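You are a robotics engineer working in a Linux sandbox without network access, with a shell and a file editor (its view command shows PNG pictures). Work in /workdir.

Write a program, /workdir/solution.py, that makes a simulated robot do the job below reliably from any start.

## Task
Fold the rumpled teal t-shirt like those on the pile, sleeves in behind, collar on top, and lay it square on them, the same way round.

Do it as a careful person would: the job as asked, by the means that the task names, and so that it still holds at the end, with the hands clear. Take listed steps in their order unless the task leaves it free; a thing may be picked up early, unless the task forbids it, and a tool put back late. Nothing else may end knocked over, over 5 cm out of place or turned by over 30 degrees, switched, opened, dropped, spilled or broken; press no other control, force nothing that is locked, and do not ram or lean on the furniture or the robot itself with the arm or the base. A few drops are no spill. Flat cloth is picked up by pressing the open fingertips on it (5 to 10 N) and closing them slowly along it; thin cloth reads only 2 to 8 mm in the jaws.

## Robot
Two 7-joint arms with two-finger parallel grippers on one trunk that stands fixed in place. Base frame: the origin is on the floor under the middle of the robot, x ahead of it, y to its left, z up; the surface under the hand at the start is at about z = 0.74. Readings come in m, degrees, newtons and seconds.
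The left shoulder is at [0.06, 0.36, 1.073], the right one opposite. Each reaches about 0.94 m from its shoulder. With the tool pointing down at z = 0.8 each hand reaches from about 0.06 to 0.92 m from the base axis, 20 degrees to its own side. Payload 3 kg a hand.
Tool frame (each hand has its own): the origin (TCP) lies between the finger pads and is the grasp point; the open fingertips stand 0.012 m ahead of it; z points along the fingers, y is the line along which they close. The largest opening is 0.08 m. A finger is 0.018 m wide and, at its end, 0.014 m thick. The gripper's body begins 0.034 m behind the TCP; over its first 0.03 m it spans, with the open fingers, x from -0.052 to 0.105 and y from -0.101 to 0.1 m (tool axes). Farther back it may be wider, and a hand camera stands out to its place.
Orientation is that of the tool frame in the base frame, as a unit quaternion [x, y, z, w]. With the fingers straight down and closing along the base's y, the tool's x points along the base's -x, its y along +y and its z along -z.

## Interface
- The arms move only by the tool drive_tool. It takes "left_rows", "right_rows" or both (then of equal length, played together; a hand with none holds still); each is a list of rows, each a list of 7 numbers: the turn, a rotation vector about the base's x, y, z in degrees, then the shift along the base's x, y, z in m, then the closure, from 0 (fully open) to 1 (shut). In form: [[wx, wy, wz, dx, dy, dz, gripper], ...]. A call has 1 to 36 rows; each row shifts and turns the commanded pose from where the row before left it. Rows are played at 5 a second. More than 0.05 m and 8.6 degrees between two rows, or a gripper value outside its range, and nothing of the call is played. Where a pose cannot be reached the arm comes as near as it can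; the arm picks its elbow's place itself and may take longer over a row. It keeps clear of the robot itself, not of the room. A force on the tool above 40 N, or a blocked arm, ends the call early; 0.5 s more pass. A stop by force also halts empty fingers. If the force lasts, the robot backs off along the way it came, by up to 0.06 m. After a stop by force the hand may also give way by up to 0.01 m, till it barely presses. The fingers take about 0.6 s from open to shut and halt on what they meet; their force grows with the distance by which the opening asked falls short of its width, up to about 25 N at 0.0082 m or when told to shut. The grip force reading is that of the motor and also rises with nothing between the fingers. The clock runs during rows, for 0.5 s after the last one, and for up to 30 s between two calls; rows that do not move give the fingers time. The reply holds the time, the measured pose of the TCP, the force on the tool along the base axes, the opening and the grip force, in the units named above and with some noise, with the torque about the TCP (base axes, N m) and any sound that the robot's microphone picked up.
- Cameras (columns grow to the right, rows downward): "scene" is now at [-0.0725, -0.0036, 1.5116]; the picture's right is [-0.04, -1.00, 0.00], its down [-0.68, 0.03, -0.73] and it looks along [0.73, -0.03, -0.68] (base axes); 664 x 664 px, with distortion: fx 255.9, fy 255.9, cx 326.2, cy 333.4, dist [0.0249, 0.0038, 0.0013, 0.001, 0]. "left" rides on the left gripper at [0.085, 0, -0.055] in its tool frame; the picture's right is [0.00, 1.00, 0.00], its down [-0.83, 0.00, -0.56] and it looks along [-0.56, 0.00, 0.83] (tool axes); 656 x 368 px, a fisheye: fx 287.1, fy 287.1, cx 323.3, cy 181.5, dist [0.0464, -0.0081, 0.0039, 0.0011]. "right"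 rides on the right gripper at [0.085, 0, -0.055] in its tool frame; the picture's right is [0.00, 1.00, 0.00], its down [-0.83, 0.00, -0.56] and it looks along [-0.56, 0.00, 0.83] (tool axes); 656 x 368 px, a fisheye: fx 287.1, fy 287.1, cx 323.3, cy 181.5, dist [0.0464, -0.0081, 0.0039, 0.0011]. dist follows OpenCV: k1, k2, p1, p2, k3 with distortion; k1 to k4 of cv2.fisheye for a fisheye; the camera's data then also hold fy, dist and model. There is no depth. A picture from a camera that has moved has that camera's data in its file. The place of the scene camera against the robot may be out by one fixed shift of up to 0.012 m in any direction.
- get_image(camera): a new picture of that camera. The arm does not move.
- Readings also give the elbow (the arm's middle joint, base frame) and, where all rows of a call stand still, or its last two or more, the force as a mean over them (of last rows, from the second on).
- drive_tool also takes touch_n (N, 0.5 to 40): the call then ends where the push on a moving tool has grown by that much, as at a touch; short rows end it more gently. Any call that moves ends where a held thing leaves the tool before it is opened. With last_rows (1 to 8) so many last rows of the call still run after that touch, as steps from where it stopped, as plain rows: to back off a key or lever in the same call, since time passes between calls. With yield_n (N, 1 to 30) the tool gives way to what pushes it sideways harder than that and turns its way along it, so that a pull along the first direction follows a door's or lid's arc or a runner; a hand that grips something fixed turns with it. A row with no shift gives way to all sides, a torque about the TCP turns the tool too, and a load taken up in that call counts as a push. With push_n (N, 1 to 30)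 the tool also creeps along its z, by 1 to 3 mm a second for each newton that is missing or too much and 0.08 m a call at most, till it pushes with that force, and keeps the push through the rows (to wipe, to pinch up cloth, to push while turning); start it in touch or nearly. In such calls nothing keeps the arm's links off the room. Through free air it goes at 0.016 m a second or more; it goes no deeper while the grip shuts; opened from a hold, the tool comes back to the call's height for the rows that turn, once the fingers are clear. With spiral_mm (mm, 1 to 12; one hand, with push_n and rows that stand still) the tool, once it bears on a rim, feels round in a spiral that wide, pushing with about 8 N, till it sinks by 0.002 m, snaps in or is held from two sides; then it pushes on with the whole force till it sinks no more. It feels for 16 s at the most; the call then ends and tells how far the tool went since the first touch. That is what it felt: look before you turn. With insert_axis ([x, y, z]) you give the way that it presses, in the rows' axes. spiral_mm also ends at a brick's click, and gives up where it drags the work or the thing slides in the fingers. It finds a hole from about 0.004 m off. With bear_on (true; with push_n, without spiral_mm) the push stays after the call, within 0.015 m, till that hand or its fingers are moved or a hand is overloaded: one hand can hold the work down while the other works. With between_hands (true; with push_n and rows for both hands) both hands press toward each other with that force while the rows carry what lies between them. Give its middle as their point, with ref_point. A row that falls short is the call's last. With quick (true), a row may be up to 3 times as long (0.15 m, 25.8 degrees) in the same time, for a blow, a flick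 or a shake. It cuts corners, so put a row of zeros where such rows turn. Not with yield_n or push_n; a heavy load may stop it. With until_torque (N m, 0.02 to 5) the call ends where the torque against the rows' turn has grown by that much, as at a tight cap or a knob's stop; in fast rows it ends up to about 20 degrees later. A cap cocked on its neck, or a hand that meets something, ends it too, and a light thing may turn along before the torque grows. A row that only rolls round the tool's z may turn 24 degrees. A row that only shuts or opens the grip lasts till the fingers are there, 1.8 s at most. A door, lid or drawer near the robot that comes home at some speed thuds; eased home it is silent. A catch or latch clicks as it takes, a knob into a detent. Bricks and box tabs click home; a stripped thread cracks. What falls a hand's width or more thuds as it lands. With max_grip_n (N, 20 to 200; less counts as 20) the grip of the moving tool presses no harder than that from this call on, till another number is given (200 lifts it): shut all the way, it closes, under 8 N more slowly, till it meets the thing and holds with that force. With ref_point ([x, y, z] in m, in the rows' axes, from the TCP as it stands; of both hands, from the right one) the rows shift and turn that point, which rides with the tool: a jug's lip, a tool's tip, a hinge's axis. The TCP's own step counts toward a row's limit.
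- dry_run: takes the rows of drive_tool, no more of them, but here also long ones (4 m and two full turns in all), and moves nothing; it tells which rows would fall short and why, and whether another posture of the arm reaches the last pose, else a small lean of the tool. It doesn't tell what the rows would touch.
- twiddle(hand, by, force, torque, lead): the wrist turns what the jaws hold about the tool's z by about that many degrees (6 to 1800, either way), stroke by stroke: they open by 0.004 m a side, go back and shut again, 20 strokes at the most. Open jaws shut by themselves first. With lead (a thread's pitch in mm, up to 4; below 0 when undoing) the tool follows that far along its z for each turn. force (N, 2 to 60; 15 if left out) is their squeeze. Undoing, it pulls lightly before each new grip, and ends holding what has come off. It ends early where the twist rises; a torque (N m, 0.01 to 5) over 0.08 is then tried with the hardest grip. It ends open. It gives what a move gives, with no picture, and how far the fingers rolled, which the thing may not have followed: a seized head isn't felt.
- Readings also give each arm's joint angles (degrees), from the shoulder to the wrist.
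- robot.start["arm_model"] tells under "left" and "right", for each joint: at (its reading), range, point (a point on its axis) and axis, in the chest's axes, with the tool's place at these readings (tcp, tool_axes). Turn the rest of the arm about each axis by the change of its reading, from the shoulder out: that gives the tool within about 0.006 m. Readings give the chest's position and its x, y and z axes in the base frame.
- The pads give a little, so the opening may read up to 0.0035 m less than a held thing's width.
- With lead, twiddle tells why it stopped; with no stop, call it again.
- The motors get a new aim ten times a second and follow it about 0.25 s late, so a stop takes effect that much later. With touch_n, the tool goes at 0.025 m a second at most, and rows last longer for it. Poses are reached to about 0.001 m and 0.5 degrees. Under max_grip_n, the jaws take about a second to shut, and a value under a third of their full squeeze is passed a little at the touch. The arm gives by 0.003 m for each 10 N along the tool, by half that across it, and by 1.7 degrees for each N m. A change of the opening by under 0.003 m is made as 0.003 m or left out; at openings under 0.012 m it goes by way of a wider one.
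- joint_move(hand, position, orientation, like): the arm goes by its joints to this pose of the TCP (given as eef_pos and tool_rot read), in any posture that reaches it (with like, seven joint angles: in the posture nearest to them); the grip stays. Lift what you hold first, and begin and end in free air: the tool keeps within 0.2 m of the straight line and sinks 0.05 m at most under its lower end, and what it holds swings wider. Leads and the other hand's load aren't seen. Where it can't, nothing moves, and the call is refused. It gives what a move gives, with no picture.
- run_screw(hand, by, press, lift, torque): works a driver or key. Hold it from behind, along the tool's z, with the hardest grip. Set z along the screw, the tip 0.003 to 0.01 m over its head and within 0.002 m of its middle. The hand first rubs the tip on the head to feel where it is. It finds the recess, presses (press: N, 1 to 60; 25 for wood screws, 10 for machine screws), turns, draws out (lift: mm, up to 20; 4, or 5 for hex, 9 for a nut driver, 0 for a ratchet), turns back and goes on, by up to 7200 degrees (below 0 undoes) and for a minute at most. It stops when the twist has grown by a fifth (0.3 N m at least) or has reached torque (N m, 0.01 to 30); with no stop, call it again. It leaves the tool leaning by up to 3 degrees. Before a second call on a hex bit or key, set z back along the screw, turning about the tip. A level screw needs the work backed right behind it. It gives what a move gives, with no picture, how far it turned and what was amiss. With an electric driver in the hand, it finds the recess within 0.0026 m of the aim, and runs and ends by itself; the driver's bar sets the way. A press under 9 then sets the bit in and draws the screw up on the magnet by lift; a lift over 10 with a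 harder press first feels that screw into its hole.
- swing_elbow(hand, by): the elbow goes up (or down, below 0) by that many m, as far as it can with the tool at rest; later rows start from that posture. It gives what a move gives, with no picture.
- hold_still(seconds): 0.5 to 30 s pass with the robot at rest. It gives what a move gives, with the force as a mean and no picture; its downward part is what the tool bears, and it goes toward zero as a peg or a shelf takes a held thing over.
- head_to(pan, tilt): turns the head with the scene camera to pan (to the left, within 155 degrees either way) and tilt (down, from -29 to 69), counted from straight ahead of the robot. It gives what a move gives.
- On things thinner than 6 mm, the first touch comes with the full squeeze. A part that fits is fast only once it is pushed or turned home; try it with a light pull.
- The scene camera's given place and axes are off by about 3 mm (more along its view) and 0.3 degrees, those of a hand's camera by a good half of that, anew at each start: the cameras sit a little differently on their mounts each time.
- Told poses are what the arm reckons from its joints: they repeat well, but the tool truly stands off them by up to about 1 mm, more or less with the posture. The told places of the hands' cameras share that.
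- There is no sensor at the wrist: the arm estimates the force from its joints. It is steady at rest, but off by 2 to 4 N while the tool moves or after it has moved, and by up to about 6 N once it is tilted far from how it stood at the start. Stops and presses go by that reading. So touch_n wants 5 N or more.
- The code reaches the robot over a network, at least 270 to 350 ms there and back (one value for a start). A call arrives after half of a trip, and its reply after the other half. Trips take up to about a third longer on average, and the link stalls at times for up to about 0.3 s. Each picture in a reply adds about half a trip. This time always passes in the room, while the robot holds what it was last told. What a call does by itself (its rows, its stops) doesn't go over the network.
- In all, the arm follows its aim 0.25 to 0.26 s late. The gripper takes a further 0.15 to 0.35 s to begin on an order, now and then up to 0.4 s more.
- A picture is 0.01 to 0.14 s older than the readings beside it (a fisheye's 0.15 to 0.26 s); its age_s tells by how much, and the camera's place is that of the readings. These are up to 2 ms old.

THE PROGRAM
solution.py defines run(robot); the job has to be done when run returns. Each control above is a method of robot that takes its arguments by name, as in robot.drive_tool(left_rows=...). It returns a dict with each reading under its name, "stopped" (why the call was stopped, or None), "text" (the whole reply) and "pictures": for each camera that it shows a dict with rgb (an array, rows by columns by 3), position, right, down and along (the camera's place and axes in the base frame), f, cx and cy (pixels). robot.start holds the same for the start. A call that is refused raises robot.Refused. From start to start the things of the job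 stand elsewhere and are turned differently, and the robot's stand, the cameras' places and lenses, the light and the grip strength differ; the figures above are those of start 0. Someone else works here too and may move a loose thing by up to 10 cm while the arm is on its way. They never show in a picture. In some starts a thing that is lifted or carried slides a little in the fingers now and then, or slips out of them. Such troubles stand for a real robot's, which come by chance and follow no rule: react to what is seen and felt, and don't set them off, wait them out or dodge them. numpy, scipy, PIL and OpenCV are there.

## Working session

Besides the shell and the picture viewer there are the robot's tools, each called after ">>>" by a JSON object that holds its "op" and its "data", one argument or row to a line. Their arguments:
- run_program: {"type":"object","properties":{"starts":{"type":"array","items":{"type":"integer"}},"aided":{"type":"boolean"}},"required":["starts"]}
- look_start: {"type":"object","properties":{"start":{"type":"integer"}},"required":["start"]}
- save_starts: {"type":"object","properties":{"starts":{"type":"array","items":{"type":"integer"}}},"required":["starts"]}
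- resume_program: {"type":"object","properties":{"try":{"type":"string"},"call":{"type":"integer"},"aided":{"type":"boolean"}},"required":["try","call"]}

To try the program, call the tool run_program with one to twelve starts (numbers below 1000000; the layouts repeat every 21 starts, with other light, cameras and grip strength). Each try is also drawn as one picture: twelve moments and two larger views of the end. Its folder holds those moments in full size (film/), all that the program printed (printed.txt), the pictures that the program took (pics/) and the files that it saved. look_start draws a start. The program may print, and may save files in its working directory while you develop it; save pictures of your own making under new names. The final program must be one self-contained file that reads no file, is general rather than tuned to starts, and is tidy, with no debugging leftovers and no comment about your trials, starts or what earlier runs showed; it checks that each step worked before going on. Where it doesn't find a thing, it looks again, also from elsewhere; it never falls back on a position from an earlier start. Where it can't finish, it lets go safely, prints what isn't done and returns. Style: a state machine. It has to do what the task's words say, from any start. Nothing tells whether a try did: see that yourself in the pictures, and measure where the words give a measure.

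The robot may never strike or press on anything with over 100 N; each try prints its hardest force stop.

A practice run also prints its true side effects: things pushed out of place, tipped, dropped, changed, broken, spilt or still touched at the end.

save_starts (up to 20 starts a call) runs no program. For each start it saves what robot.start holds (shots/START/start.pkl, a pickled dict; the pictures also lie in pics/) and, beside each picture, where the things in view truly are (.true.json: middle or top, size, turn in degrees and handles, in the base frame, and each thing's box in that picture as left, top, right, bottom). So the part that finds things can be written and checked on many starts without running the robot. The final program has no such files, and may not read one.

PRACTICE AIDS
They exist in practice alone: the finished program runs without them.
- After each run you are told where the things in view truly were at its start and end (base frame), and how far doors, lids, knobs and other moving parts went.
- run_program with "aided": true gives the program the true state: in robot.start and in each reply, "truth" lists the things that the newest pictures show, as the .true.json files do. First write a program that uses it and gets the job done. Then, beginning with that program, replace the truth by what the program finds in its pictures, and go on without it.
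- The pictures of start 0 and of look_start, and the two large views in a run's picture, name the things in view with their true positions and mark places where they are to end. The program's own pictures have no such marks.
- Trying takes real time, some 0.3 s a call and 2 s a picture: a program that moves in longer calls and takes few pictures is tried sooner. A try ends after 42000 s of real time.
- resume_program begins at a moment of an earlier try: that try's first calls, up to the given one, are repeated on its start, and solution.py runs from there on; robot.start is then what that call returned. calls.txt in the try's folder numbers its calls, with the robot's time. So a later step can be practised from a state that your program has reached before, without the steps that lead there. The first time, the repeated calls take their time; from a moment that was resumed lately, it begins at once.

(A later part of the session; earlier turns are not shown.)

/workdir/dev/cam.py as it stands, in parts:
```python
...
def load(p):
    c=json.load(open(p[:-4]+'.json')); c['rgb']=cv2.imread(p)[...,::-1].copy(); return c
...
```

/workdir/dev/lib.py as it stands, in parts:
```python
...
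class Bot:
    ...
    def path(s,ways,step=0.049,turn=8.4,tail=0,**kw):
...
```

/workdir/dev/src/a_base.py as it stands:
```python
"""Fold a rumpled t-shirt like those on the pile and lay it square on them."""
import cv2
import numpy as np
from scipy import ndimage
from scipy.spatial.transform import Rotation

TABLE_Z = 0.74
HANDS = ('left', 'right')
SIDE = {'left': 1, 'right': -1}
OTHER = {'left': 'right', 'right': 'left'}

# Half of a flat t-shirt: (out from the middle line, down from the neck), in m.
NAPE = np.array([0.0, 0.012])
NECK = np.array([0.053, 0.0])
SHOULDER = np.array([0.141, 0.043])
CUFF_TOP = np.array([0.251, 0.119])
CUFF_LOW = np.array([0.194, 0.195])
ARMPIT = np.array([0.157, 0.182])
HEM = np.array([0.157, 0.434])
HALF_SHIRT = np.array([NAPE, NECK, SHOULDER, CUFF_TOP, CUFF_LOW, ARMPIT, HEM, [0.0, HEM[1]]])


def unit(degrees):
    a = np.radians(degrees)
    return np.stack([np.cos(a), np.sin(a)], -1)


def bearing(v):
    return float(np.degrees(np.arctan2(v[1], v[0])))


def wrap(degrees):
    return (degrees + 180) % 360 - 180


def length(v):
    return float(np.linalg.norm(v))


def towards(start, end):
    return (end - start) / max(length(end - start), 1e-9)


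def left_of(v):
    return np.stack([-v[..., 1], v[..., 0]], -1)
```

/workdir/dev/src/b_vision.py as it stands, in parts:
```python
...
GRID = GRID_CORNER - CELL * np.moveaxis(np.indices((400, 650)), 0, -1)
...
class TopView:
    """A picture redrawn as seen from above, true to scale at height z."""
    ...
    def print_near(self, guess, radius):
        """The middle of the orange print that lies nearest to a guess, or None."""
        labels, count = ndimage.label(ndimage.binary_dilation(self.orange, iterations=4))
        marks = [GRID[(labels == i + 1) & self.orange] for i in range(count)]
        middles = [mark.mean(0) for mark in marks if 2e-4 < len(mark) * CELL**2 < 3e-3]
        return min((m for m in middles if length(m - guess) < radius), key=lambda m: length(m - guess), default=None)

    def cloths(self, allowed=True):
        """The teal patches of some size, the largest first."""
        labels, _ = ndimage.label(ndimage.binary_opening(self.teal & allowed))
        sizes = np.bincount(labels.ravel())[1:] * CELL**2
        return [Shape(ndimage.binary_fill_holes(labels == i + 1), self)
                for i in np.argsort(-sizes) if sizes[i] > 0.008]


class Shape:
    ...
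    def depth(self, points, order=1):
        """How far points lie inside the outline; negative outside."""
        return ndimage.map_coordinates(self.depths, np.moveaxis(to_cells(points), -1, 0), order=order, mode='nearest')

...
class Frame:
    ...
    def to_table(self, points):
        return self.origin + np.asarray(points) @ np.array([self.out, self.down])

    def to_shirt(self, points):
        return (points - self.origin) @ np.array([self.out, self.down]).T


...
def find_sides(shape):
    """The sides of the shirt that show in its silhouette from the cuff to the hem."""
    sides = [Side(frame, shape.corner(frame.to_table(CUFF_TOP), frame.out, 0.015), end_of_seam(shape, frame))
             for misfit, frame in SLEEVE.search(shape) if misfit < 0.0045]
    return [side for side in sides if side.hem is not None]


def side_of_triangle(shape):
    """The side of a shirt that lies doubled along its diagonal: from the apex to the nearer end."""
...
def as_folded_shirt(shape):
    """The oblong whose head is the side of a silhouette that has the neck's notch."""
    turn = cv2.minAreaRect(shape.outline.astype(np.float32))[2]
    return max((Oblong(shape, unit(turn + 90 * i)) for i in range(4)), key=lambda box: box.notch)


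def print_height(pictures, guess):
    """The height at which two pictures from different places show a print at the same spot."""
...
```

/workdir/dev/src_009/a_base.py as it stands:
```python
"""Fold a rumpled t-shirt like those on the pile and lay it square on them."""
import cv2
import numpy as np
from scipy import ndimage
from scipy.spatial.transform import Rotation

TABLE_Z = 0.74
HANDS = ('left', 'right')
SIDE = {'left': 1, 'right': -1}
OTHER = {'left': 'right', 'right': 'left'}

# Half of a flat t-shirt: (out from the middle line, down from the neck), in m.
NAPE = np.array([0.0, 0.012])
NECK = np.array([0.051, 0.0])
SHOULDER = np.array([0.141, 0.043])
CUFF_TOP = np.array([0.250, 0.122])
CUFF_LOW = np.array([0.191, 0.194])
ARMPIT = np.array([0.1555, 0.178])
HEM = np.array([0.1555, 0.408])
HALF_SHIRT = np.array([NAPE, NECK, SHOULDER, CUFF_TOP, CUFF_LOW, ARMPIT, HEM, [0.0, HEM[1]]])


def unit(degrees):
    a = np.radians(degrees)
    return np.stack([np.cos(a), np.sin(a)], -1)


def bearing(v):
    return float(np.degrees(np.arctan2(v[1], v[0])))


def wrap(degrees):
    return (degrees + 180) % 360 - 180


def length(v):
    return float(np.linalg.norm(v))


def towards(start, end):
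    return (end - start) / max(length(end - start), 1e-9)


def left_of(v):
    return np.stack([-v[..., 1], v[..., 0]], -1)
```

```bash
cd /workdir/dev; cat src/z_dev.py; cat lanes.py; cat vary.py; cat fake2.py; cat ik.py
```

```text
# ======================= dev hooks
import json, time, traceback
LOG = open('log.txt', 'w')
def fmt(x):
    if isinstance(x, (float, np.floating)): return '%.4g' % x
    if isinstance(x, np.ndarray): return str(np.round(x, 3).tolist()).replace(' ', '')
    if isinstance(x, (list, tuple)): return '(' + ' '.join(map(fmt, x)) + ')'
    return str(x)
def log(*a): print(*map(fmt, a), file=LOG, flush=True)
class Proxy:
    def __init__(s, r):
        s.r = r; s.start = r.start; s.Refused = r.Refused; s.n = 0; s.t0 = time.time(); s.tag = ''; s.last = r.start
    def __getattr__(s, name):
        def call(**kw):
            R = getattr(s.r, name)(**kw); s.n += 1
            if name == 'get_image':
                t = R.get('truth') or []; t = t['things'] if isinstance(t, dict) else t
                c = kw['camera']; p = R['pictures'][c]; nm = 'p%03d_%s_%s' % (s.n, s.tag, c)
                cv2.imwrite(nm + '.png', np.ascontiguousarray(p['rgb'][..., ::-1]))
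                json.dump({**{k: (v.tolist() if hasattr(v, 'tolist') else v) for k, v in p.items() if k != 'rgb'},
                           'truth': [o for o in t if 'shirt' in o['name']], 'hands': {h: list(map(float, s.last[h + '_eef_pos'])) for h in HANDS}}, open(nm + '.json', 'w'))
                log('   c%d pic %s' % (s.n, nm), [o['lies_open'] for o in t if 'lies_open' in o])
            elif 'time' in R and name != 'dry_run':
                s.last = R
                log('   c%d t=%.1f r=%.0f' % (s.n, R['time'], time.time() - s.t0), ' '.join('%s%s F%s w%.1f' % (h[0], fmt(np.array(R[h + '_eef_pos'])), fmt(np.round(R[h + '_ft_force']).astype(int)), 1000 * R[h + '_grip_width']) for h in HANDS),
                    'TOUCH' if 'changed by as much' in (R['stopped'] or '') else (R['stopped'] or '')[:200], R['text'].split('time:')[0][:250].replace('\n', ' ') if 'short' in R['text'] else '')
            return R
        return call
class DevJob(Job):
    def note(s, *w):
        log(*w)
        if w[0] == 'state': s.robot.tag = w[1] if w[1] != 'inspect' else s.stage.replace(' ', '')
        if w[0] in PICS:
            s.robot.tag = w[0]
            for c in PICS[w[0]]: s.picture(c)
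    def choose(s):
        t = s.arms.reading['time']; nxt = super().choose()
        if nxt and nxt.__name__ in ('take_tip', 'take_side') and t > LOOSE_LIMIT: log('CAP'); return None
        return nxt
LOOSE_LIMIT = 125
PICS = {'hang': ['scene'], 'span': ['scene'], 'lifted': ['scene', 'right'], 'over': ['scene'], 'laid': ['scene']}
def run(robot):
    vary(lane(robot))
    try: DevJob(Proxy(robot)).run()
    except Exception: log(traceback.format_exc()); print('CRASH')
LANES={(0.51, 0.32, 1.01, 0.55, -0.14, 1.06): 0, (0.43, 0.31, 1.07, 0.5, -0.17, 1.0): 1, (0.59, 0.24, 1.08, 0.65, -0.24, 1.08): 2, (0.54, 0.36, 1.05, 0.51, -0.13, 1.03): 3, (0.45, 0.25, 1.03, 0.6, -0.12, 1.05): 4, (0.57, 0.37, 1.04, 0.55, -0.13, 1.02): 5, (0.5, 0.35, 1.05, 0.64, -0.11, 1.07): 6, (0.58, 0.26, 1.07, 0.57, -0.22, 1.05): 7, (0.64, 0.25, 1.02, 0.56, -0.23, 1.02): 8, (0.6, 0.34, 1.08, 0.53, -0.26, 1.09): 9, (0.49, 0.17, 1.08, 0.65, -0.22, 1.03): 10, (0.47, 0.24, 1.02, 0.66, -0.21, 1.05): 11, (0.47, 0.25, 1.05, 0.62, -0.14, 1.04): 12, (0.57, 0.26, 1.06, 0.62, -0.2, 1.0): 13, (0.47, 0.27, 1.04, 0.62, -0.23, 1.0): 14, (0.52, 0.23, 1.07, 0.59, -0.24, 1.03): 15, (0.48, 0.25, 1.1, 0.5, -0.18, 1.09): 16, (0.56, 0.21, 1.01, 0.53, -0.27, 1.08): 17, (0.49, 0.29, 1.04, 0.64, -0.13, 1.01): 18, (0.52, 0.39, 1.09, 0.52, -0.09, 1.0): 19, (0.51, 0.25, 1.08, 0.56, -0.15, 1.07): 20, (0.48, 0.21, 1.07, 0.59, -0.2, 1.08): 21, (0.5, 0.29, 1.03, 0.66, -0.22, 1.04): 22, (0.61, 0.34, 1.0, 0.57, -0.24, 1.04): 42}
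def lane(robot):
    v=np.array(list(robot.start['left_eef_pos'])+list(robot.start['right_eef_pos']))
    return min(LANES.items(),key=lambda kv:np.linalg.norm(np.array(kv[0])-v))[1]
def vary(k):
    G = globals()
    V = dict(TIME_LIMIT=215, FLIP=k%3!=1, BISECT=bool(k % 2), HEM_NARROWER=(0, 0.012)[k // 2 % 2], PACKET_OPENING=(0.05, 0.035, 0.065)[k % 3], PACKET_LEAN=(30, 10)[k // 6 % 2])
    G.update(V); log('lane', k, V)
"""kinematic stand-in with scripted silhouettes: crashes, row limits, reach, clearances"""
import pickle,sys,numpy as np,os,json,glob,cv2,time
from scipy.spatial.transform import Rotation as Rot
sys.path.insert(0,'/workdir/dev')
from cam import load
SRC=sys.argv[1]
class Fake:
    class Refused(Exception): pass
    def __init__(s,k,ns):
        s.ns=ns; s.k=k
        s.start=pickle.load(open(f'/workdir/shots/{k}/start.pkl','rb')); s.st=dict(s.start); s.st['stopped']=None; s.st['text']='time:'
        s.first=load(glob.glob(f'/workdir/runs/005_start{k}/p01*.png')[0]); s.npic=0; s.rel={}; s.job=None; s.said=set()
        s.yaw={h:0.0 for h in ('left','right')}
    def hold_still(s,seconds): s.st['time']+=seconds+.35; return dict(s.st)
    def get_image(s,camera):
        s.st['time']+=0.45; s.npic+=1
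        if s.npic==1: return {'text':'','stopped':None,'pictures':{camera:s.first}}
        return {'text':'','stopped':None,'pictures':{camera:{**s.first,'fake':1,'cam':camera}}}
    def warn(s,what,*a):
        key=(what,s.state,a[0])
        if key not in s.said: s.said.add(key); print('  ',s.k,s.state,what,*a)
    def drive_tool(s,**kw):
        ns=s.ns; J=s.job; cur={}
        for h in ('left','right'): cur[h]=[np.array(s.st[h+'_eef_pos']),Rot.from_quat(s.st[h+'_tool_rot'])]
        n=len(kw.get('left_rows') or kw['right_rows']); assert 1<=n<=36; stop=None
        for i in range(n):
            P={}
            for h in cur:
                rows=kw.get(h+'_rows')
                if rows:
                    assert len(rows)==n; r=rows[i]
                    assert np.linalg.norm(r[:3])<=8.6 and np.linalg.norm(r[3:6])<=0.05 and 0<=r[6]<=1,r
                    cur[h][0]=cur[h][0]+r[3:6]; cur[h][1]=Rot.from_rotvec(r[:3],degrees=True)*cur[h][1]
                    if s.st[h+'_grip_width']<0.005 and r[6]<0.99: s.rel[h]=cur[h][0][:2].copy()
                    s.st[h+'_grip_width']=max(0.004,0.08*(1-r[6]))
                p,R=cur[h]
                if 'touch_n' in kw and i==5 and p[2]>1: stop='the force changed by as much'
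                if 'touch_n' in kw and p[2]<0.755 and rows: p[2]=0.755; stop='the force changed by as much'
                ax=R.apply([0,0,1]); lean=np.degrees(np.arccos(min(1,-ax[2])))*ax[:2]/max(1e-9,np.linalg.norm(ax[:2]))
                yaw=ns['bearing']((ns['leaning'](lean).inv()*R).apply([-1,0,0])); s.yaw[h]+=ns['wrap'](yaw-s.yaw[h])
                P[h]=q=ns['pose'](p[:2],p[2],s.yaw[h],lean)
                if not rows: continue
                sp=ns['stretch'](h,q)
                if sp>0.708: s.warn('REACH',h,round(sp,3),np.round(q,3))
                if not -205<ns['SIDE'][h]*(q[3]-ns['heading'](h,q[:2]))<115: s.warn('YAW',h,np.round(q,3))
                body=p+R.apply([[x,y,z] for x,y in((.105,.03),(.105,-.03),(-.04,.1),(-.04,-.1),(.03,.1),(.03,-.1)) for z in (-.034,)]+[[x,y,-.2] for x,y in((.07,0),(-.07,0),(0,.07),(0,-.07))])
                if J and J.near:
                    if (body[body[:,0]>J.near-0.03][:,2]<0.743).any(): s.warn('TABLE',h,np.round(q,3),round(body[:,2].min(),3))
                    if ((body[:,0]<J.near+0.0)&(body[:,1]>J.pile.centre[1]+0.05)).any(): s.warn('DOOR',h,np.round(q,3))
                    if not J.clear_of_pile(q): s.warn('PILE',h,np.round(q,3))
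            if not ns['apart'](P): s.warn('CLOSE','',np.round(P['left'],2),np.round(P['right'],2))
            s.st['time']+=0.2
            if stop: break
        for h in cur: s.st[h+'_eef_pos']=cur[h][0].tolist(); s.st[h+'_tool_rot']=cur[h][1].as_quat().tolist()
        s.st['time']+=0.9; s.st['stopped']=stop
        return dict(s.st)
def scripted(f,ns):
    J=f.job; H=ns['HALF_SHIRT']; whole=np.vstack([H,H[::-1]*[-1,1]]); lo=ns['left_of']; tw=ns['towards']
    if f.state=='trail':
        a=J.arms.aim[J.lead][:2]; d=tw(a,np.array([J.near+0.06,J.middle-0.19*ns['SIDE'][J.lead]])); L=0.36 if J.trailed<1+f.k%2 else 0.46
        return [np.array([a,a+d*L/2+lo(d)*.06,a+d*L,a+d*L/2-lo(d)*.06])]
    if f.prev=='spread':
        h='left' if f.k//2%2 else 'right'; a,b=f.rel[h],f.rel[ns['OTHER'][h]]
        A,B=np.array([.141,.394]),np.array([-.232,.124]); d=tw(A,B); loc=np.c_[(whole-A)@d,(whole-A)@lo(d)]
        e=tw(a,b); n=lo(e)*-np.sign(lo(e)[0]); out=[]
        for sg in (1,-1):
            Q=loc*[1,sg]; C=[]
            for p,q in zip(Q,np.roll(Q,-1,0)):
                if p[1]>=0: C.append(p)
                if p[1]*q[1]<0: C.append(p+(q-p)*p[1]/(p[1]-q[1]))
            C=np.array(C); out.append(a+C[:,:1]*e+C[:,1:]*n)
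        return out
    if f.prev=='fold_far_side' or f.state=='fold_far_side':
        sl=J.sleeve_hand; e=ns['SIDE'][sl]; c=max(J.near+0.225,0.76); y=f.rel.get(sl,np.zeros(2))[1]+e*0.124
        w=whole.copy(); w[:,0]=np.minimum(w[:,0],0.0925)
        return [np.c_[c+w[:,0],y-e*w[:,1]]]
    e=J.collar_way; hy=f.hem=(f.rel['right' if e>0 else 'left'][1]-e*0.014) if f.prev=='fold_near_side' else f.hem; x=max(J.near+0.003,0.55)+0.0925
    w=whole.copy(); w[:,0]=np.clip(w[:,0],-0.0925,0.0925)
    if f.prev=='fold_in_half': w[:,1]=np.minimum(w[:,1],0.222)
    return [np.c_[x+w[:,0],hy+e*(0.408-w[:,1])]]
os.makedirs('/tmp/fk',exist_ok=True); os.chdir('/tmp/fk')
for k in map(int,sys.argv[2:]):
    ns={}; exec(compile(open(SRC).read(),'solution.py','exec'),ns); f=Fake(k,ns); f.state=f.prev=None
    TV=ns['TopView']; init=TV.__init__
    def fake_init(self,picture,z):
        init(self,picture,z)
        if 'fake' not in picture or f.state in('verify','lay_on_pile'): return
        self.teal&=ns['GRID'][...,1]>f.job.left-0.01; m=np.zeros(self.teal.shape,np.uint8)
        for P in scripted(f,ns): cv2.fillPoly(m,[np.round(ns['to_cells'](P)[:,::-1]).astype(np.int32)],1)
        self.teal|=m>0; self.orange&=m==0
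        if picture['cam']=='scene' and f.k%3==0 and f.flips==1: self.orange|=m>0
    TV.__init__=fake_init; f.flips=0
    DJ=ns['DevJob']; note=DJ.note
    def nt(s,*w):
        f.job=s
        if w[0]=='state':
            if f.state not in('inspect','choose'): f.prev=f.state
            f.state=w[1]; f.flips+=w[1]=='fold_far_side'
        note(s,*w)
    DJ.note=nt; t=time.process_time(); ns['run'](f); print(k,'time %.0f'%f.st['time'],'cpu %.1f'%(time.process_time()-t),f.state)
    os.system(f'cp log.txt log{k}.txt')
import json,pickle,numpy as np
from scipy.spatial.transform import Rotation as Rot
M=pickle.load(open('/workdir/shots/0/start.pkl','rb'))['arm_model']
CH=np.array([0,0,1.0729])
def rod(a,t):
    K=np.array([[0,-a[2],a[1]],[a[2],0,-a[0]],[-a[1],a[0],0]]); return np.eye(3)+np.sin(t)*K+(1-np.cos(t))*K@K
class Arm:
    def __init__(s,h):
        m=M[h]; s.h=h; s.at=np.radians(m['at']); s.P=np.array(m['point'])+CH; s.A=np.array(m['axis']); s.A/=np.linalg.norm(s.A,axis=1)[:,None]
        s.tcp=np.array(m['tcp'])+CH; s.T=Rot.from_matrix(np.array(m['tool_axes']).T).as_matrix(); s.rng=np.radians(m['range'])
    def fk(s,q):
        R=np.eye(3); t=np.zeros(3); P=[];A=[]
        for i in range(7):
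            p=R@s.P[i]+t; a=R@s.A[i]; P.append(p);A.append(a); Q=rod(a,q[i]-s.at[i]); R=Q@R; t=Q@(t-p)+p
        return R@s.tcp+t,R@s.T,np.array(P),np.array(A)
    def step(s,q,p,R,W=np.ones(7),k=0,home=None,lam=1e-4,it=3):
        for j in range(it):
            x,T,P,A=s.fk(q); J=np.vstack([np.cross(A,x-P).T,A.T*0.3])
            E=R@T.T; e=np.r_[p-x,0.15*np.array([E[2,1]-E[1,2],E[0,2]-E[2,0],E[1,0]-E[0,1]])]
            Jp=W[:,None]*J.T@np.linalg.inv(J*W@J.T+lam*np.eye(6)); dq=Jp@e
            if j==0 and np.any(k): dq+=(np.eye(7)-Jp@J)@(k*(home-q))
            q=np.clip(q+dq,s.rng[:,0],s.rng[:,1])
        return q
if __name__=='__main__':
    ns={}; exec(open('src/a_base.py').read()+open('src/c_arms.py').read(),ns)
    res=[]
    for k in (0,1,3,4,6,11):
        D=json.load(open(f'/workdir/runs/010_start{k}/kin.json'))
        for h in('left','right'):
            A=Arm(h)
            for a,b in zip(D,D[1:]):
                if b['tag']!='move': continue
                q=np.radians(a[h]['q']); pa,pb=np.array(a[h]['aim']),np.array(b[h]['aim']); n=max(2,int(np.linalg.norm(pa[:3]-pb[:3])/0.02),int(abs(pa[3]-pb[3])/4))
                for t in np.arange(1,n+1)/n:
                    p=pa+t*(pb-pa); q=A.step(q,p[:3],ns['rotation'](p).as_matrix())
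                d=np.array(b[h]['q'])-np.degrees(q); res.append((k,h,a[h]['q'],b[h]['q'],d))
    np.set_printoptions(precision=1,suppress=True,linewidth=200)
    d=np.array([r[4] for r in res]); print(d.std(0), np.array([np.subtract(r[3],r[2]) for r in res]).std(0))
    for r in sorted(res,key=lambda r:-abs(r[4][2]))[:14]: print(r[0],r[1],np.array(r[2]),np.array(r[3]),r[4])
```

```bash
cd /workdir/dev; cat seq.py big.py; ls ../runs | tr '\n' ' '; ls ../runs/009_start10
```

```text
import sys,glob,re
from cam import *
# usage: seq.py run lanes(comma) pattern [cols] [size]
run=sys.argv[1]; lanes=sys.argv[2].split(','); pat=sys.argv[3]; cols=int(sys.argv[4]) if len(sys.argv)>4 else 4; size=int(sys.argv[5]) if len(sys.argv)>5 else 300
ims=[]
for k in lanes:
    for f in sorted(glob.glob(f'/workdir/runs/{run}_start{k}/p[0-9]*.png')):
        n=os.path.basename(f)[:-4]
        if not re.search(pat,n): continue
        c=load(f)
        if n.endswith('scene'):
            im=cv2.resize(c['rgb'][170:470,130:520],None,fx=2,fy=2,interpolation=cv2.INTER_CUBIC)
        else:
            im=grid(ortho(c,0.745,0.44,1.04,-0.36,0.44,0.001),1.04,0.44,0.001)
            im=np.clip(im*1.0,0,255).astype(np.uint8)
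            for o in c['truth']:
                if 'lies_open' in o:
                    for key,v in o.items():
                        if isinstance(v,list) and v and isinstance(v[0],list) and len(v)==4:
                            for i,p in enumerate(v): cv2.circle(im,(int((0.44-p[1])*1000),int((1.04-p[0])*1000)),5,(255,0,0) if i<2 else (255,0,255),-1)
        im=np.ascontiguousarray(im); cv2.putText(im,f'{k} {n}',(5,im.shape[0]-10),0,0.9,(255,255,255),2); ims.append(im)
save('/workdir/dev/o.png',tile(ims,cols,size)); print(len(ims))
import sys,glob
from cam import *
ims=[]
for a in sys.argv[2:]:
    k,n=a.split(':'); f=glob.glob(f'/workdir/runs/{sys.argv[1]}_start{k}/p{int(n):03d}_*.png')[0]; c=load(f)
    im=ortho(c,0.745,0.5,0.96,-0.3,0.32,0.0007).astype(np.float32)
    m=im[...,0]<0.6*im[...,1]; g=im[...,1]; v=np.clip((g/np.median(g[m])-0.55)*300,0,255)
    im[m]=np.stack([v*0.5,v,v],-1)[m]
    im=grid(im.astype(np.uint8),0.96,0.32,0.0007,0.05)
    for o in c['truth']:
        if 'own_corners' in o:
            for p in o['own_corners']+[o['neck']]: cv2.circle(im,(int((0.32-p[1])/0.0007),int((0.96-p[0])/0.0007)),4,(255,0,0),-1)
            print(a,o['own_corners'],o['neck'])
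    ims.append(im)
save('o.png',tile(ims,2))
003_start0 004_start0 004_start1 004_start10 004_start11 004_start2 004_start3 004_start4 004_start5 004_start6 004_start7 004_start8 004_start9 005_start0 005_start1 005_start10 005_start11 005_start2 005_start3 005_start4 005_start5 005_start6 005_start7 005_start8 005_start9 006_start0 006_start1 006_start2 006_start3 006_start4 006_start5 006_start8 007_start0 007_start1 007_start10 007_start11 007_start2 007_start3 007_start4 007_start5 007_start6 007_start7 007_start8 007_start9 008_start0 008_start1 008_start10 008_start11 008_start2 008_start3 008_start4 008_start5 008_start6 008_start7 008_start8 008_start9 009_start0 009_start1 009_start10 009_start11 009_start2 009_start3 009_start4 009_start5 009_start6 009_start7 009_start8 009_start9 010_start0 010_start1 010_start11 010_start3 010_start4 010_start6 011_start8 012_start7 calls.txt
film
film.png
log.txt
p002_survey_left.json
p002_survey_left.png
p007_trail_right.json
p007_trail_right.png
p013_trail_left.json
p013_trail_left.png
p019_trail_right.json
p019_trail_right.png
p025_trail_left.json
p025_trail_left.png
p031_span_scene.json
p031_span_scene.png
p035_loose_left.json
p035_loose_left.png
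p041_hang_scene.json
p041_hang_scene.png
p043_hang_scene.json
p043_hang_scene.png
p046_oneside_left.json
p046_oneside_left.png
p053_strip_left.json
p053_strip_left.png
p060_loose_left.json
p060_loose_left.png
pics
printed.txt
solution.py
```

View /workdir/start0/pics/000_scene.png

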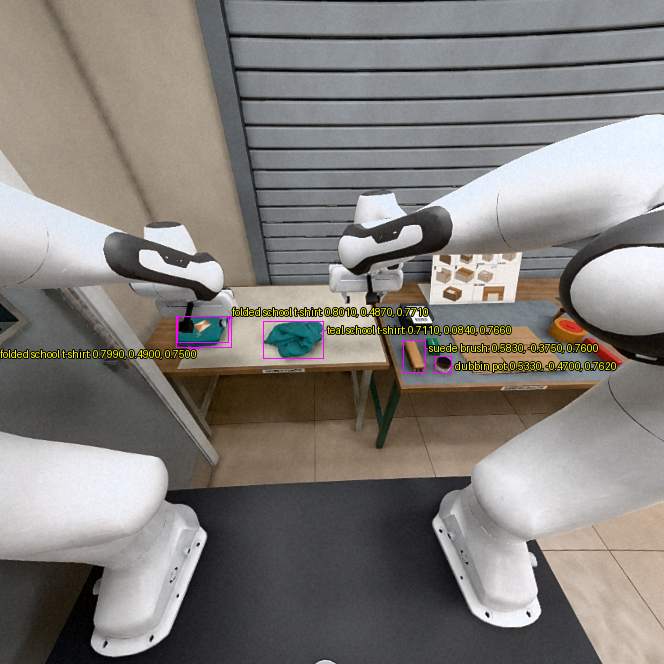

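```bash
cd /workdir/dev; python3 seq.py 009 10 'p0(02|25|35|41|43|46|53|60)' 4 400; grep -v '^   c' ../runs/009_start10/log.txt | grep -vE '^state (choose|inspect)' | cut -c1-260; python3 -c "
import json
t=json.load(open('/workdir/runs/009_start10/p053_strip_left.json'))['truth']
for o in t: print(o)"
```

```text
8
lane 10 {'TIME_LIMIT': 215, 'FLIP': False, 'BISECT': False, 'HEM_NARROWER': 0.012, 'PACKET_OPENING': 0.035, 'PACKET_LEAN': 10}
state survey
pile [0.795,0.441] 0.3629 mat [0.57,-0.326]
stage loose area 0.0331 sides ()
state take_tip
state trail
length 0.35
state trail
length 0.3701
state trail
length 0.3605
state trail
length 0.4393
state spread
span 0.4393 0.495
interrupted stopped in row 15 (left hand): the arm was blocked; the commanded pose is now the measured one
state recover
stage loose area 0.06388 sides ((0.003904 [0.642,0.239] [0.564,-0.082]))
state take_side
state fold_far_side
hang
face up True yaws {'left': -90, 'right': 90} sleeve left
stage one side area 0.1075 sides ((0.003425 [0.545,0.129] [0.682,-0.196]))
one side misfit 0.005876 crease [0.102,0.094] wavy 0.007622 hem [0.119,0.434] cuff [0.249,0.107] origin [0.792,0.241] -88.75
state fold_near_side
left held [0.327,0.115] flap 0.1367
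right held [0.201,0.423] flap 0.02276
stage strip area 0.07092 sides ()
strip centre [0.663,0.066] 87.94 widths [0.156,0.192] length 0.4199 wavy 0.06843 skew -19.22 notch 0.01071
state fold_in_half
interrupted stopped in row 9 (left hand): the arm was blocked; the commanded pose is now the measured one
state recover
stage loose area 0.04991 sides ()
CAP
{'name': 'teal school t-shirt', 'centre': [0.668, 0.081, 0.748], 'corners': [[0.585, -0.157, 0.742], [0.746, -0.124, 0.748], [0.755, 0.258, 0.755], [0.583, 0.261, 0.746]], 'top_z': 0.777, 'own_corners': [[0.613, -0.161, 0.758], [0.666, -0.099, 0.753], [0.645, 0.189, 0.758], [0.699, 0.161, 0.76]], 'lies_open': 0.49, 'neck': [0.653, 0.266, 0.742]}
```

View /workdir/dev/o.png

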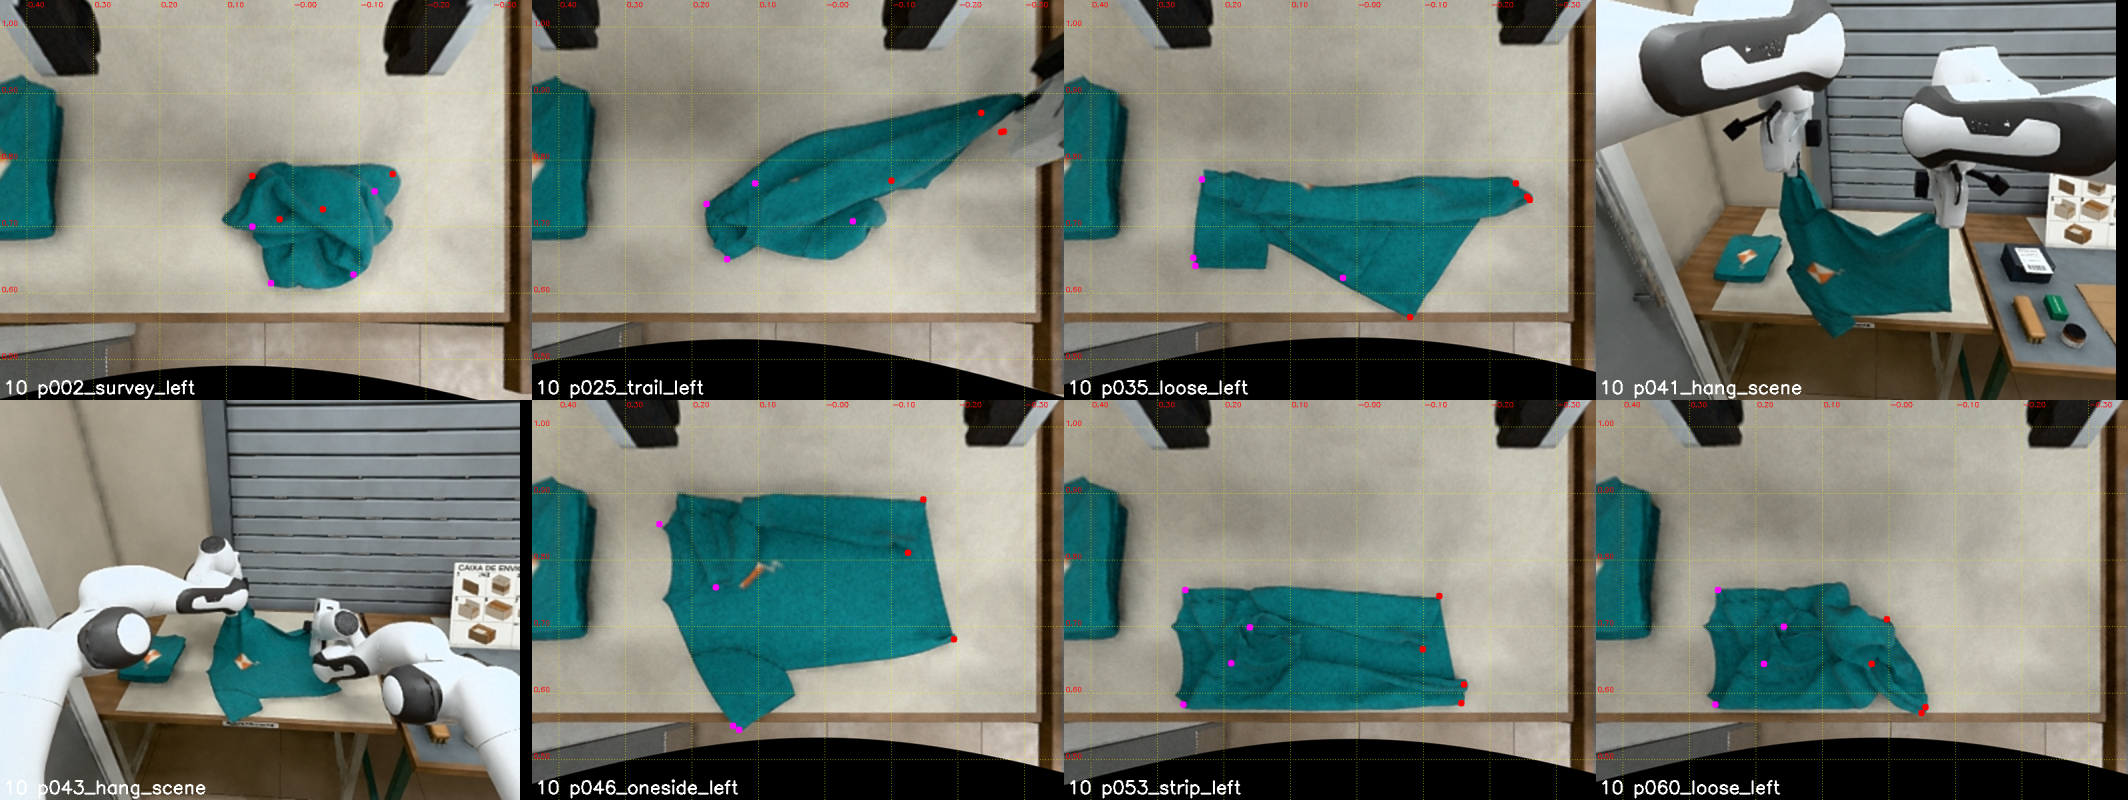

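```bash
cd /workdir/dev; cat cam.py | head -40; ls ../runs/010_start0 ../runs/011_start8 ../runs/012_start7 | tr '\n' ' '; cat > /tmp/t.py <<'E'
import sys,glob; sys.path.insert(0,'/workdir/dev')
from cam import load
exec(open('/workdir/dev/src/a_base.py').read()+open('/workdir/dev/src/b_vision.py').read())
np.set_printoptions(precision=3,suppress=True)
for f in sorted(glob.glob('/workdir/runs/009_start*/p*_loose_left.png')):
    c=load(f); v=TopView(c,0.745); S=v.cloths(GRID[...,1]<0.33)
    if not S: continue
    s=S[0]; t=side_of_triangle(s); n=find_sides(s)
    if t: print(f[-30:],round(s.area,3),'tri',t[0].cuff,t[0].hem,'armpit depth',s.depth(t[0].frame.to_table(ARMPIT)[None]),'centre',t[0].frame.to_shirt(s.centre),'hem',t[0].frame.to_shirt(t[0].hem),[ (x.cuff,x.hem) for x in n])
E
python3 /tmp/t.py
```

```text
import numpy as np, cv2
def project(c, P):
    P=np.asarray(P,float); d=P-np.asarray(c['position'])
    x=d@np.asarray(c['right']); y=d@np.asarray(c['down']); z=d@np.asarray(c['along'])
    k=np.asarray(c['dist'])
    if c['model']=='fisheye':
        r=np.hypot(x,y)+1e-12; th=np.arctan2(r,z); t2=th*th
        td=th*(1+t2*(k[0]+t2*(k[1]+t2*(k[2]+t2*k[3]))))
        u=x/r*td; v=y/r*td
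    else:
        z=np.maximum(z,1e-3); a=x/z;b=y/z;r2=a*a+b*b
        g=1+r2*(k[0]+r2*(k[1]+r2*k[4]))
        u=a*g+2*k[2]*a*b+k[3]*(r2+2*a*a); v=b*g+k[2]*(r2+2*b*b)+2*k[3]*a*b
    return np.stack([c['cx']+c['f']*u,c['cy']+c['fy']*v],-1)
def ortho(c,z=0.74,x0=0.35,x1=1.15,y0=-0.45,y1=0.8,res=0.002):
    xs=np.arange(x1,x0,-res); ys=np.arange(y1,y0,-res)
    X,Y=np.meshgrid(xs,ys,indexing='ij')
    uv=project(c,np.stack([X,Y,np.full_like(X,z)],-1)).astype(np.float32)
    return cv2.remap(np.ascontiguousarray(c['rgb']),uv[...,0],uv[...,1],cv2.INTER_CUBIC)
def grid(im,x1=1.15,y1=0.8,res=0.002,step=0.1):
    im=im.copy();H,W=im.shape[:2]
    for x in np.arange(-1,2,step):
        r=int(round((x1-x)/res))
        if 0<=r<H:
            im[r,::4]=(255,255,0); cv2.putText(im,'%.2f'%x,(2,r-2),0,0.35,(255,0,0),1)
    for y in np.arange(-1,2,step):
        c=int(round((y1-y)/res))
        if 0<=c<W:
            im[::4,c]=(255,255,0); cv2.putText(im,'%.2f'%y,(c+2,10),0,0.35,(255,0,0),1)
    return im
def save(p,im): cv2.imwrite(p,im[...,::-1])
import json,glob,os
def load(p):
    c=json.load(open(p[:-4]+'.json')); c['rgb']=cv2.imread(p)[...,::-1].copy(); return c
def tile(ims,n,size=None):
    if size: ims=[cv2.resize(i,(int(i.shape[1]*size/i.shape[0]),size),interpolation=cv2.INTER_AREA if size<i.shape[0] else cv2.INTER_CUBIC) for i in ims]
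    H=max(i.shape[0] for i in ims);W=max(i.shape[1] for i in ims)
    out=np.zeros((H*((len(ims)+n-1)//n),W*n,3),np.uint8)
    for k,i in enumerate(ims): out[k//n*H:k//n*H+i.shape[0],k%n*W:k%n*W+i.shape[1]]=i
    return out
../runs/010_start0: calls.txt film film.png kin.json pics printed.txt solution.py  ../runs/011_start8: calls.txt film film.png log.txt p1_scene.json p1_scene.png p2_left.json p2_left.png p3_left.json p3_left.png p4_scene.json p4_scene.png pics printed.txt solution.py  ../runs/012_start7: calls.txt film film.png log.txt p1_scene.json p1_scene.png p2_left.json p2_left.png p3_left.json p3_left.png p4_scene.json p4_scene.png pics printed.txt solution.py 009_start0/p022_loose_left.png 0.096 tri [ 0.578 -0.082] [ 0.868 -0.264] armpit depth [0.022] centre [0.046 0.18 ] hem [0.153 0.447] [(array([ 0.579, -0.095]), array([ 0.864, -0.264]))]
009_start0/p033_loose_left.png 0.1 tri [0.896 0.216] [ 0.898 -0.128] armpit depth [0.064] centre [0.073 0.232] hem [0.153 0.449] [(array([0.551, 0.153]), array([ 0.694, -0.164]))]
009_start1/p023_loose_left.png 0.093 tri [0.606 0.14 ] [0.904 0.252] armpit depth [0.018] centre [0.043 0.167] hem [0.16  0.424] [(array([0.611, 0.147]), array([0.904, 0.252]))]
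009_start1/p029_loose_left.png 0.093 tri [0.606 0.136] [0.904 0.252] armpit depth [0.021] centre [0.045 0.168] hem [0.16  0.425] [(array([0.611, 0.147]), array([0.904, 0.252]))]
009_start1/p050_loose_left.png 0.09 tri [0.936 0.178] [0.63  0.146] armpit depth [0.044] centre [0.029 0.242] hem [0.163 0.414] [(array([0.629, 0.145]), array([0.934, 0.18 ]))]
09_start11/p022_loose_left.png 0.096 tri [0.584 0.146] [0.882 0.328] armpit depth [0.019] centre [0.044 0.183] hem [0.151 0.454] [(array([0.585, 0.147]), array([0.872, 0.328]))]
09_start11/p044_loose_left.png 0.093 tri [ 0.9   -0.168] [ 0.57  -0.132] armpit depth [0.07] centre [0.071 0.224] hem [0.156 0.437] [(array([ 0.57, -0.13]), array([0.694, 0.204]))]
009_start2/p024_loose_left.png 0.091 tri [0.494 0.016] [ 0.758 -0.232] armpit depth [0.101] centre [0.116 0.21 ] hem [0.147 0.466] []
009_start2/p028_loose_left.png 0.091 tri [0.494 0.014] [ 0.76  -0.232] armpit depth [0.1] centre [0.116 0.209] hem [0.147 0.466] []
009_start2/p032_loose_left.png 0.091 tri [0.494 0.016] [0.748 0.278] armpit depth [0.084] centre [0.101 0.184] hem [0.147 0.469] []
009_start2/p036_loose_left.png 0.091 tri [0.494 0.016] [ 0.76  -0.232] armpit depth [0.101] centre [0.116 0.211] hem [0.147 0.467] []
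009_start2/p040_loose_left.png 0.091 tri [0.494 0.014] [ 0.76  -0.232] armpit depth [0.1] centre [0.116 0.21 ] hem [0.147 0.466] []
009_start2/p044_loose_left.png 0.091 tri [0.494 0.016] [ 0.76  -0.232] armpit depth [0.101] centre [0.116 0.211] hem [0.147 0.467] []
009_start2/p048_loose_left.png 0.091 tri [0.494 0.016] [0.748 0.278] armpit depth [0.083] centre [0.101 0.184] hem [0.147 0.469] []
009_start3/p023_loose_left.png 0.092 tri [ 0.59  -0.062] [ 0.908 -0.164] armpit depth [0.014] centre [0.039 0.185] hem [0.156 0.439] [(array([ 0.594, -0.066]), array([ 0.908, -0.164]))]
009_start3/p038_loose_left.png 0.089 tri [ 0.592 -0.06 ] [ 0.888 -0.208] armpit depth [0.01] centre [0.05  0.161] hem [0.156 0.436] [(array([ 0.596, -0.065]), array([ 0.888, -0.208]))]
009_start3/p053_loose_left.png 0.09 tri [ 0.586 -0.09 ] [ 0.888 -0.238] armpit depth [0.019] centre [0.047 0.18 ] hem [0.155 0.441] [(array([ 0.588, -0.092]), array([ 0.862, -0.242]))]
009_start4/p023_loose_left.png 0.099 tri [0.576 0.144] [0.856 0.32 ] armpit depth [0.02] centre [0.036 0.166] hem [0.156 0.436] [(array([0.577, 0.159]), array([0.85, 0.32]))]
009_start4/p067_loose_left.png 0.096 tri [0.572 0.162] [0.856 0.328] armpit depth [0.027] centre [0.044 0.184] hem [0.157 0.434] [(array([0.575, 0.172]), array([0.828, 0.328]))]
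009_start5/p022_loose_left.png 0.097 tri [ 0.56  -0.096] [ 0.86  -0.266] armpit depth [0.023] centre [0.044 0.183] hem [0.152 0.449] [(array([ 0.563, -0.106]), array([ 0.852, -0.266]))]
009_start5/p033_loose_left.png 0.1 tri [0.856 0.248] [0.522 0.172] armpit depth [0.07] centre [0.06  0.232] hem [0.153 0.447] [(array([0.522, 0.17 ]), array([ 0.666, -0.156]))]
009_start6/p035_loose_left.png 0.097 tri [ 0.594 -0.106] [ 0.868 -0.27 ] armpit depth [0.008] centre [0.034 0.167] hem [0.16  0.425] [(array([ 0.596, -0.108]), array([ 0.862, -0.27 ]))]
009_start6/p040_loose_left.png 0.097 tri [ 0.594 -0.106] [ 0.868 -0.27 ] armpit depth [0.008] centre [0.033 0.167] hem [0.16  0.425] [(array([ 0.596, -0.108]), array([ 0.864, -0.27 ]))]
009_start6/p045_loose_left.png 0.097 tri [ 0.594 -0.106] [ 0.868 -0.27 ] armpit depth [0.008] centre [0.033 0.167] hem [0.16  0.425] [(array([ 0.596, -0.108]), array([ 0.864, -0.27 ]))]
009_start7/p022_loose_left.png 0.081 tri [ 0.646 -0.042] [ 0.894 -0.244] armpit depth [0.045] centre [0.074 0.145] hem [0.16  0.426] []
009_start7/p037_loose_left.png 0.081 tri [ 0.642 -0.042] [ 0.918 -0.216] armpit depth [0.042] centre [0.071 0.151] hem [0.158 0.432] []
009_start7/p052_loose_left.png 0.077 tri [ 0.644 -0.034] [ 0.902 -0.224] armpit depth [0.043] centre [0.08  0.149] hem [0.159 0.426] []
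```

```bash
cd /workdir/dev; python3 seq.py 009 7,2,3,0 'p0(22|23|24|37|33)_loose' 3 330; cat > /tmp/t2.py <<'E'
import sys,glob; sys.path.insert(0,'/workdir/dev')
from cam import load
exec(open('/workdir/dev/src/a_base.py').read()+open('/workdir/dev/src/b_vision.py').read())
np.set_printoptions(precision=4,suppress=True)
for r in ('011_start8','012_start7'):
    P=[load(f'/workdir/runs/{r}/p{i}_left.png') for i in (2,3)]
    for p in P:
        print(r,np.array(p['position']))
        for z in (0.76,0.77,0.775,0.78):
            v=TopView(p,z)
            for s in v.cloths():
                if s.shows_print:
                    b=as_folded_shirt(s); print('  ',z,b.centre,round(bearing(b.axis),1),b.widths,round(b.length,4),round(b.wavy,4),round(b.fill,3),round(b.notch,3),v.print_near(b.centre,.1))
    print(print_height(P,b.centre))
E
python3 /tmp/t2.py; python3 -c "
import json
for k in (7,8):
  t=json.load(open(f'/workdir/runs/009_start{k}/p002_survey_left.json'))['truth']
  for o in t:
    if 'folded' in o['name']: print(o)"
```

```text
6
011_start8 [0.6528 0.0085 1.1193]
011_start8 [0.5136 0.0704 1.1882]Traceback (most recent call last):
  File "/tmp/t2.py", line 14, in <module>
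    print(print_height(P,b.centre))
                         ^
NameError: name 'b' is not defined
```

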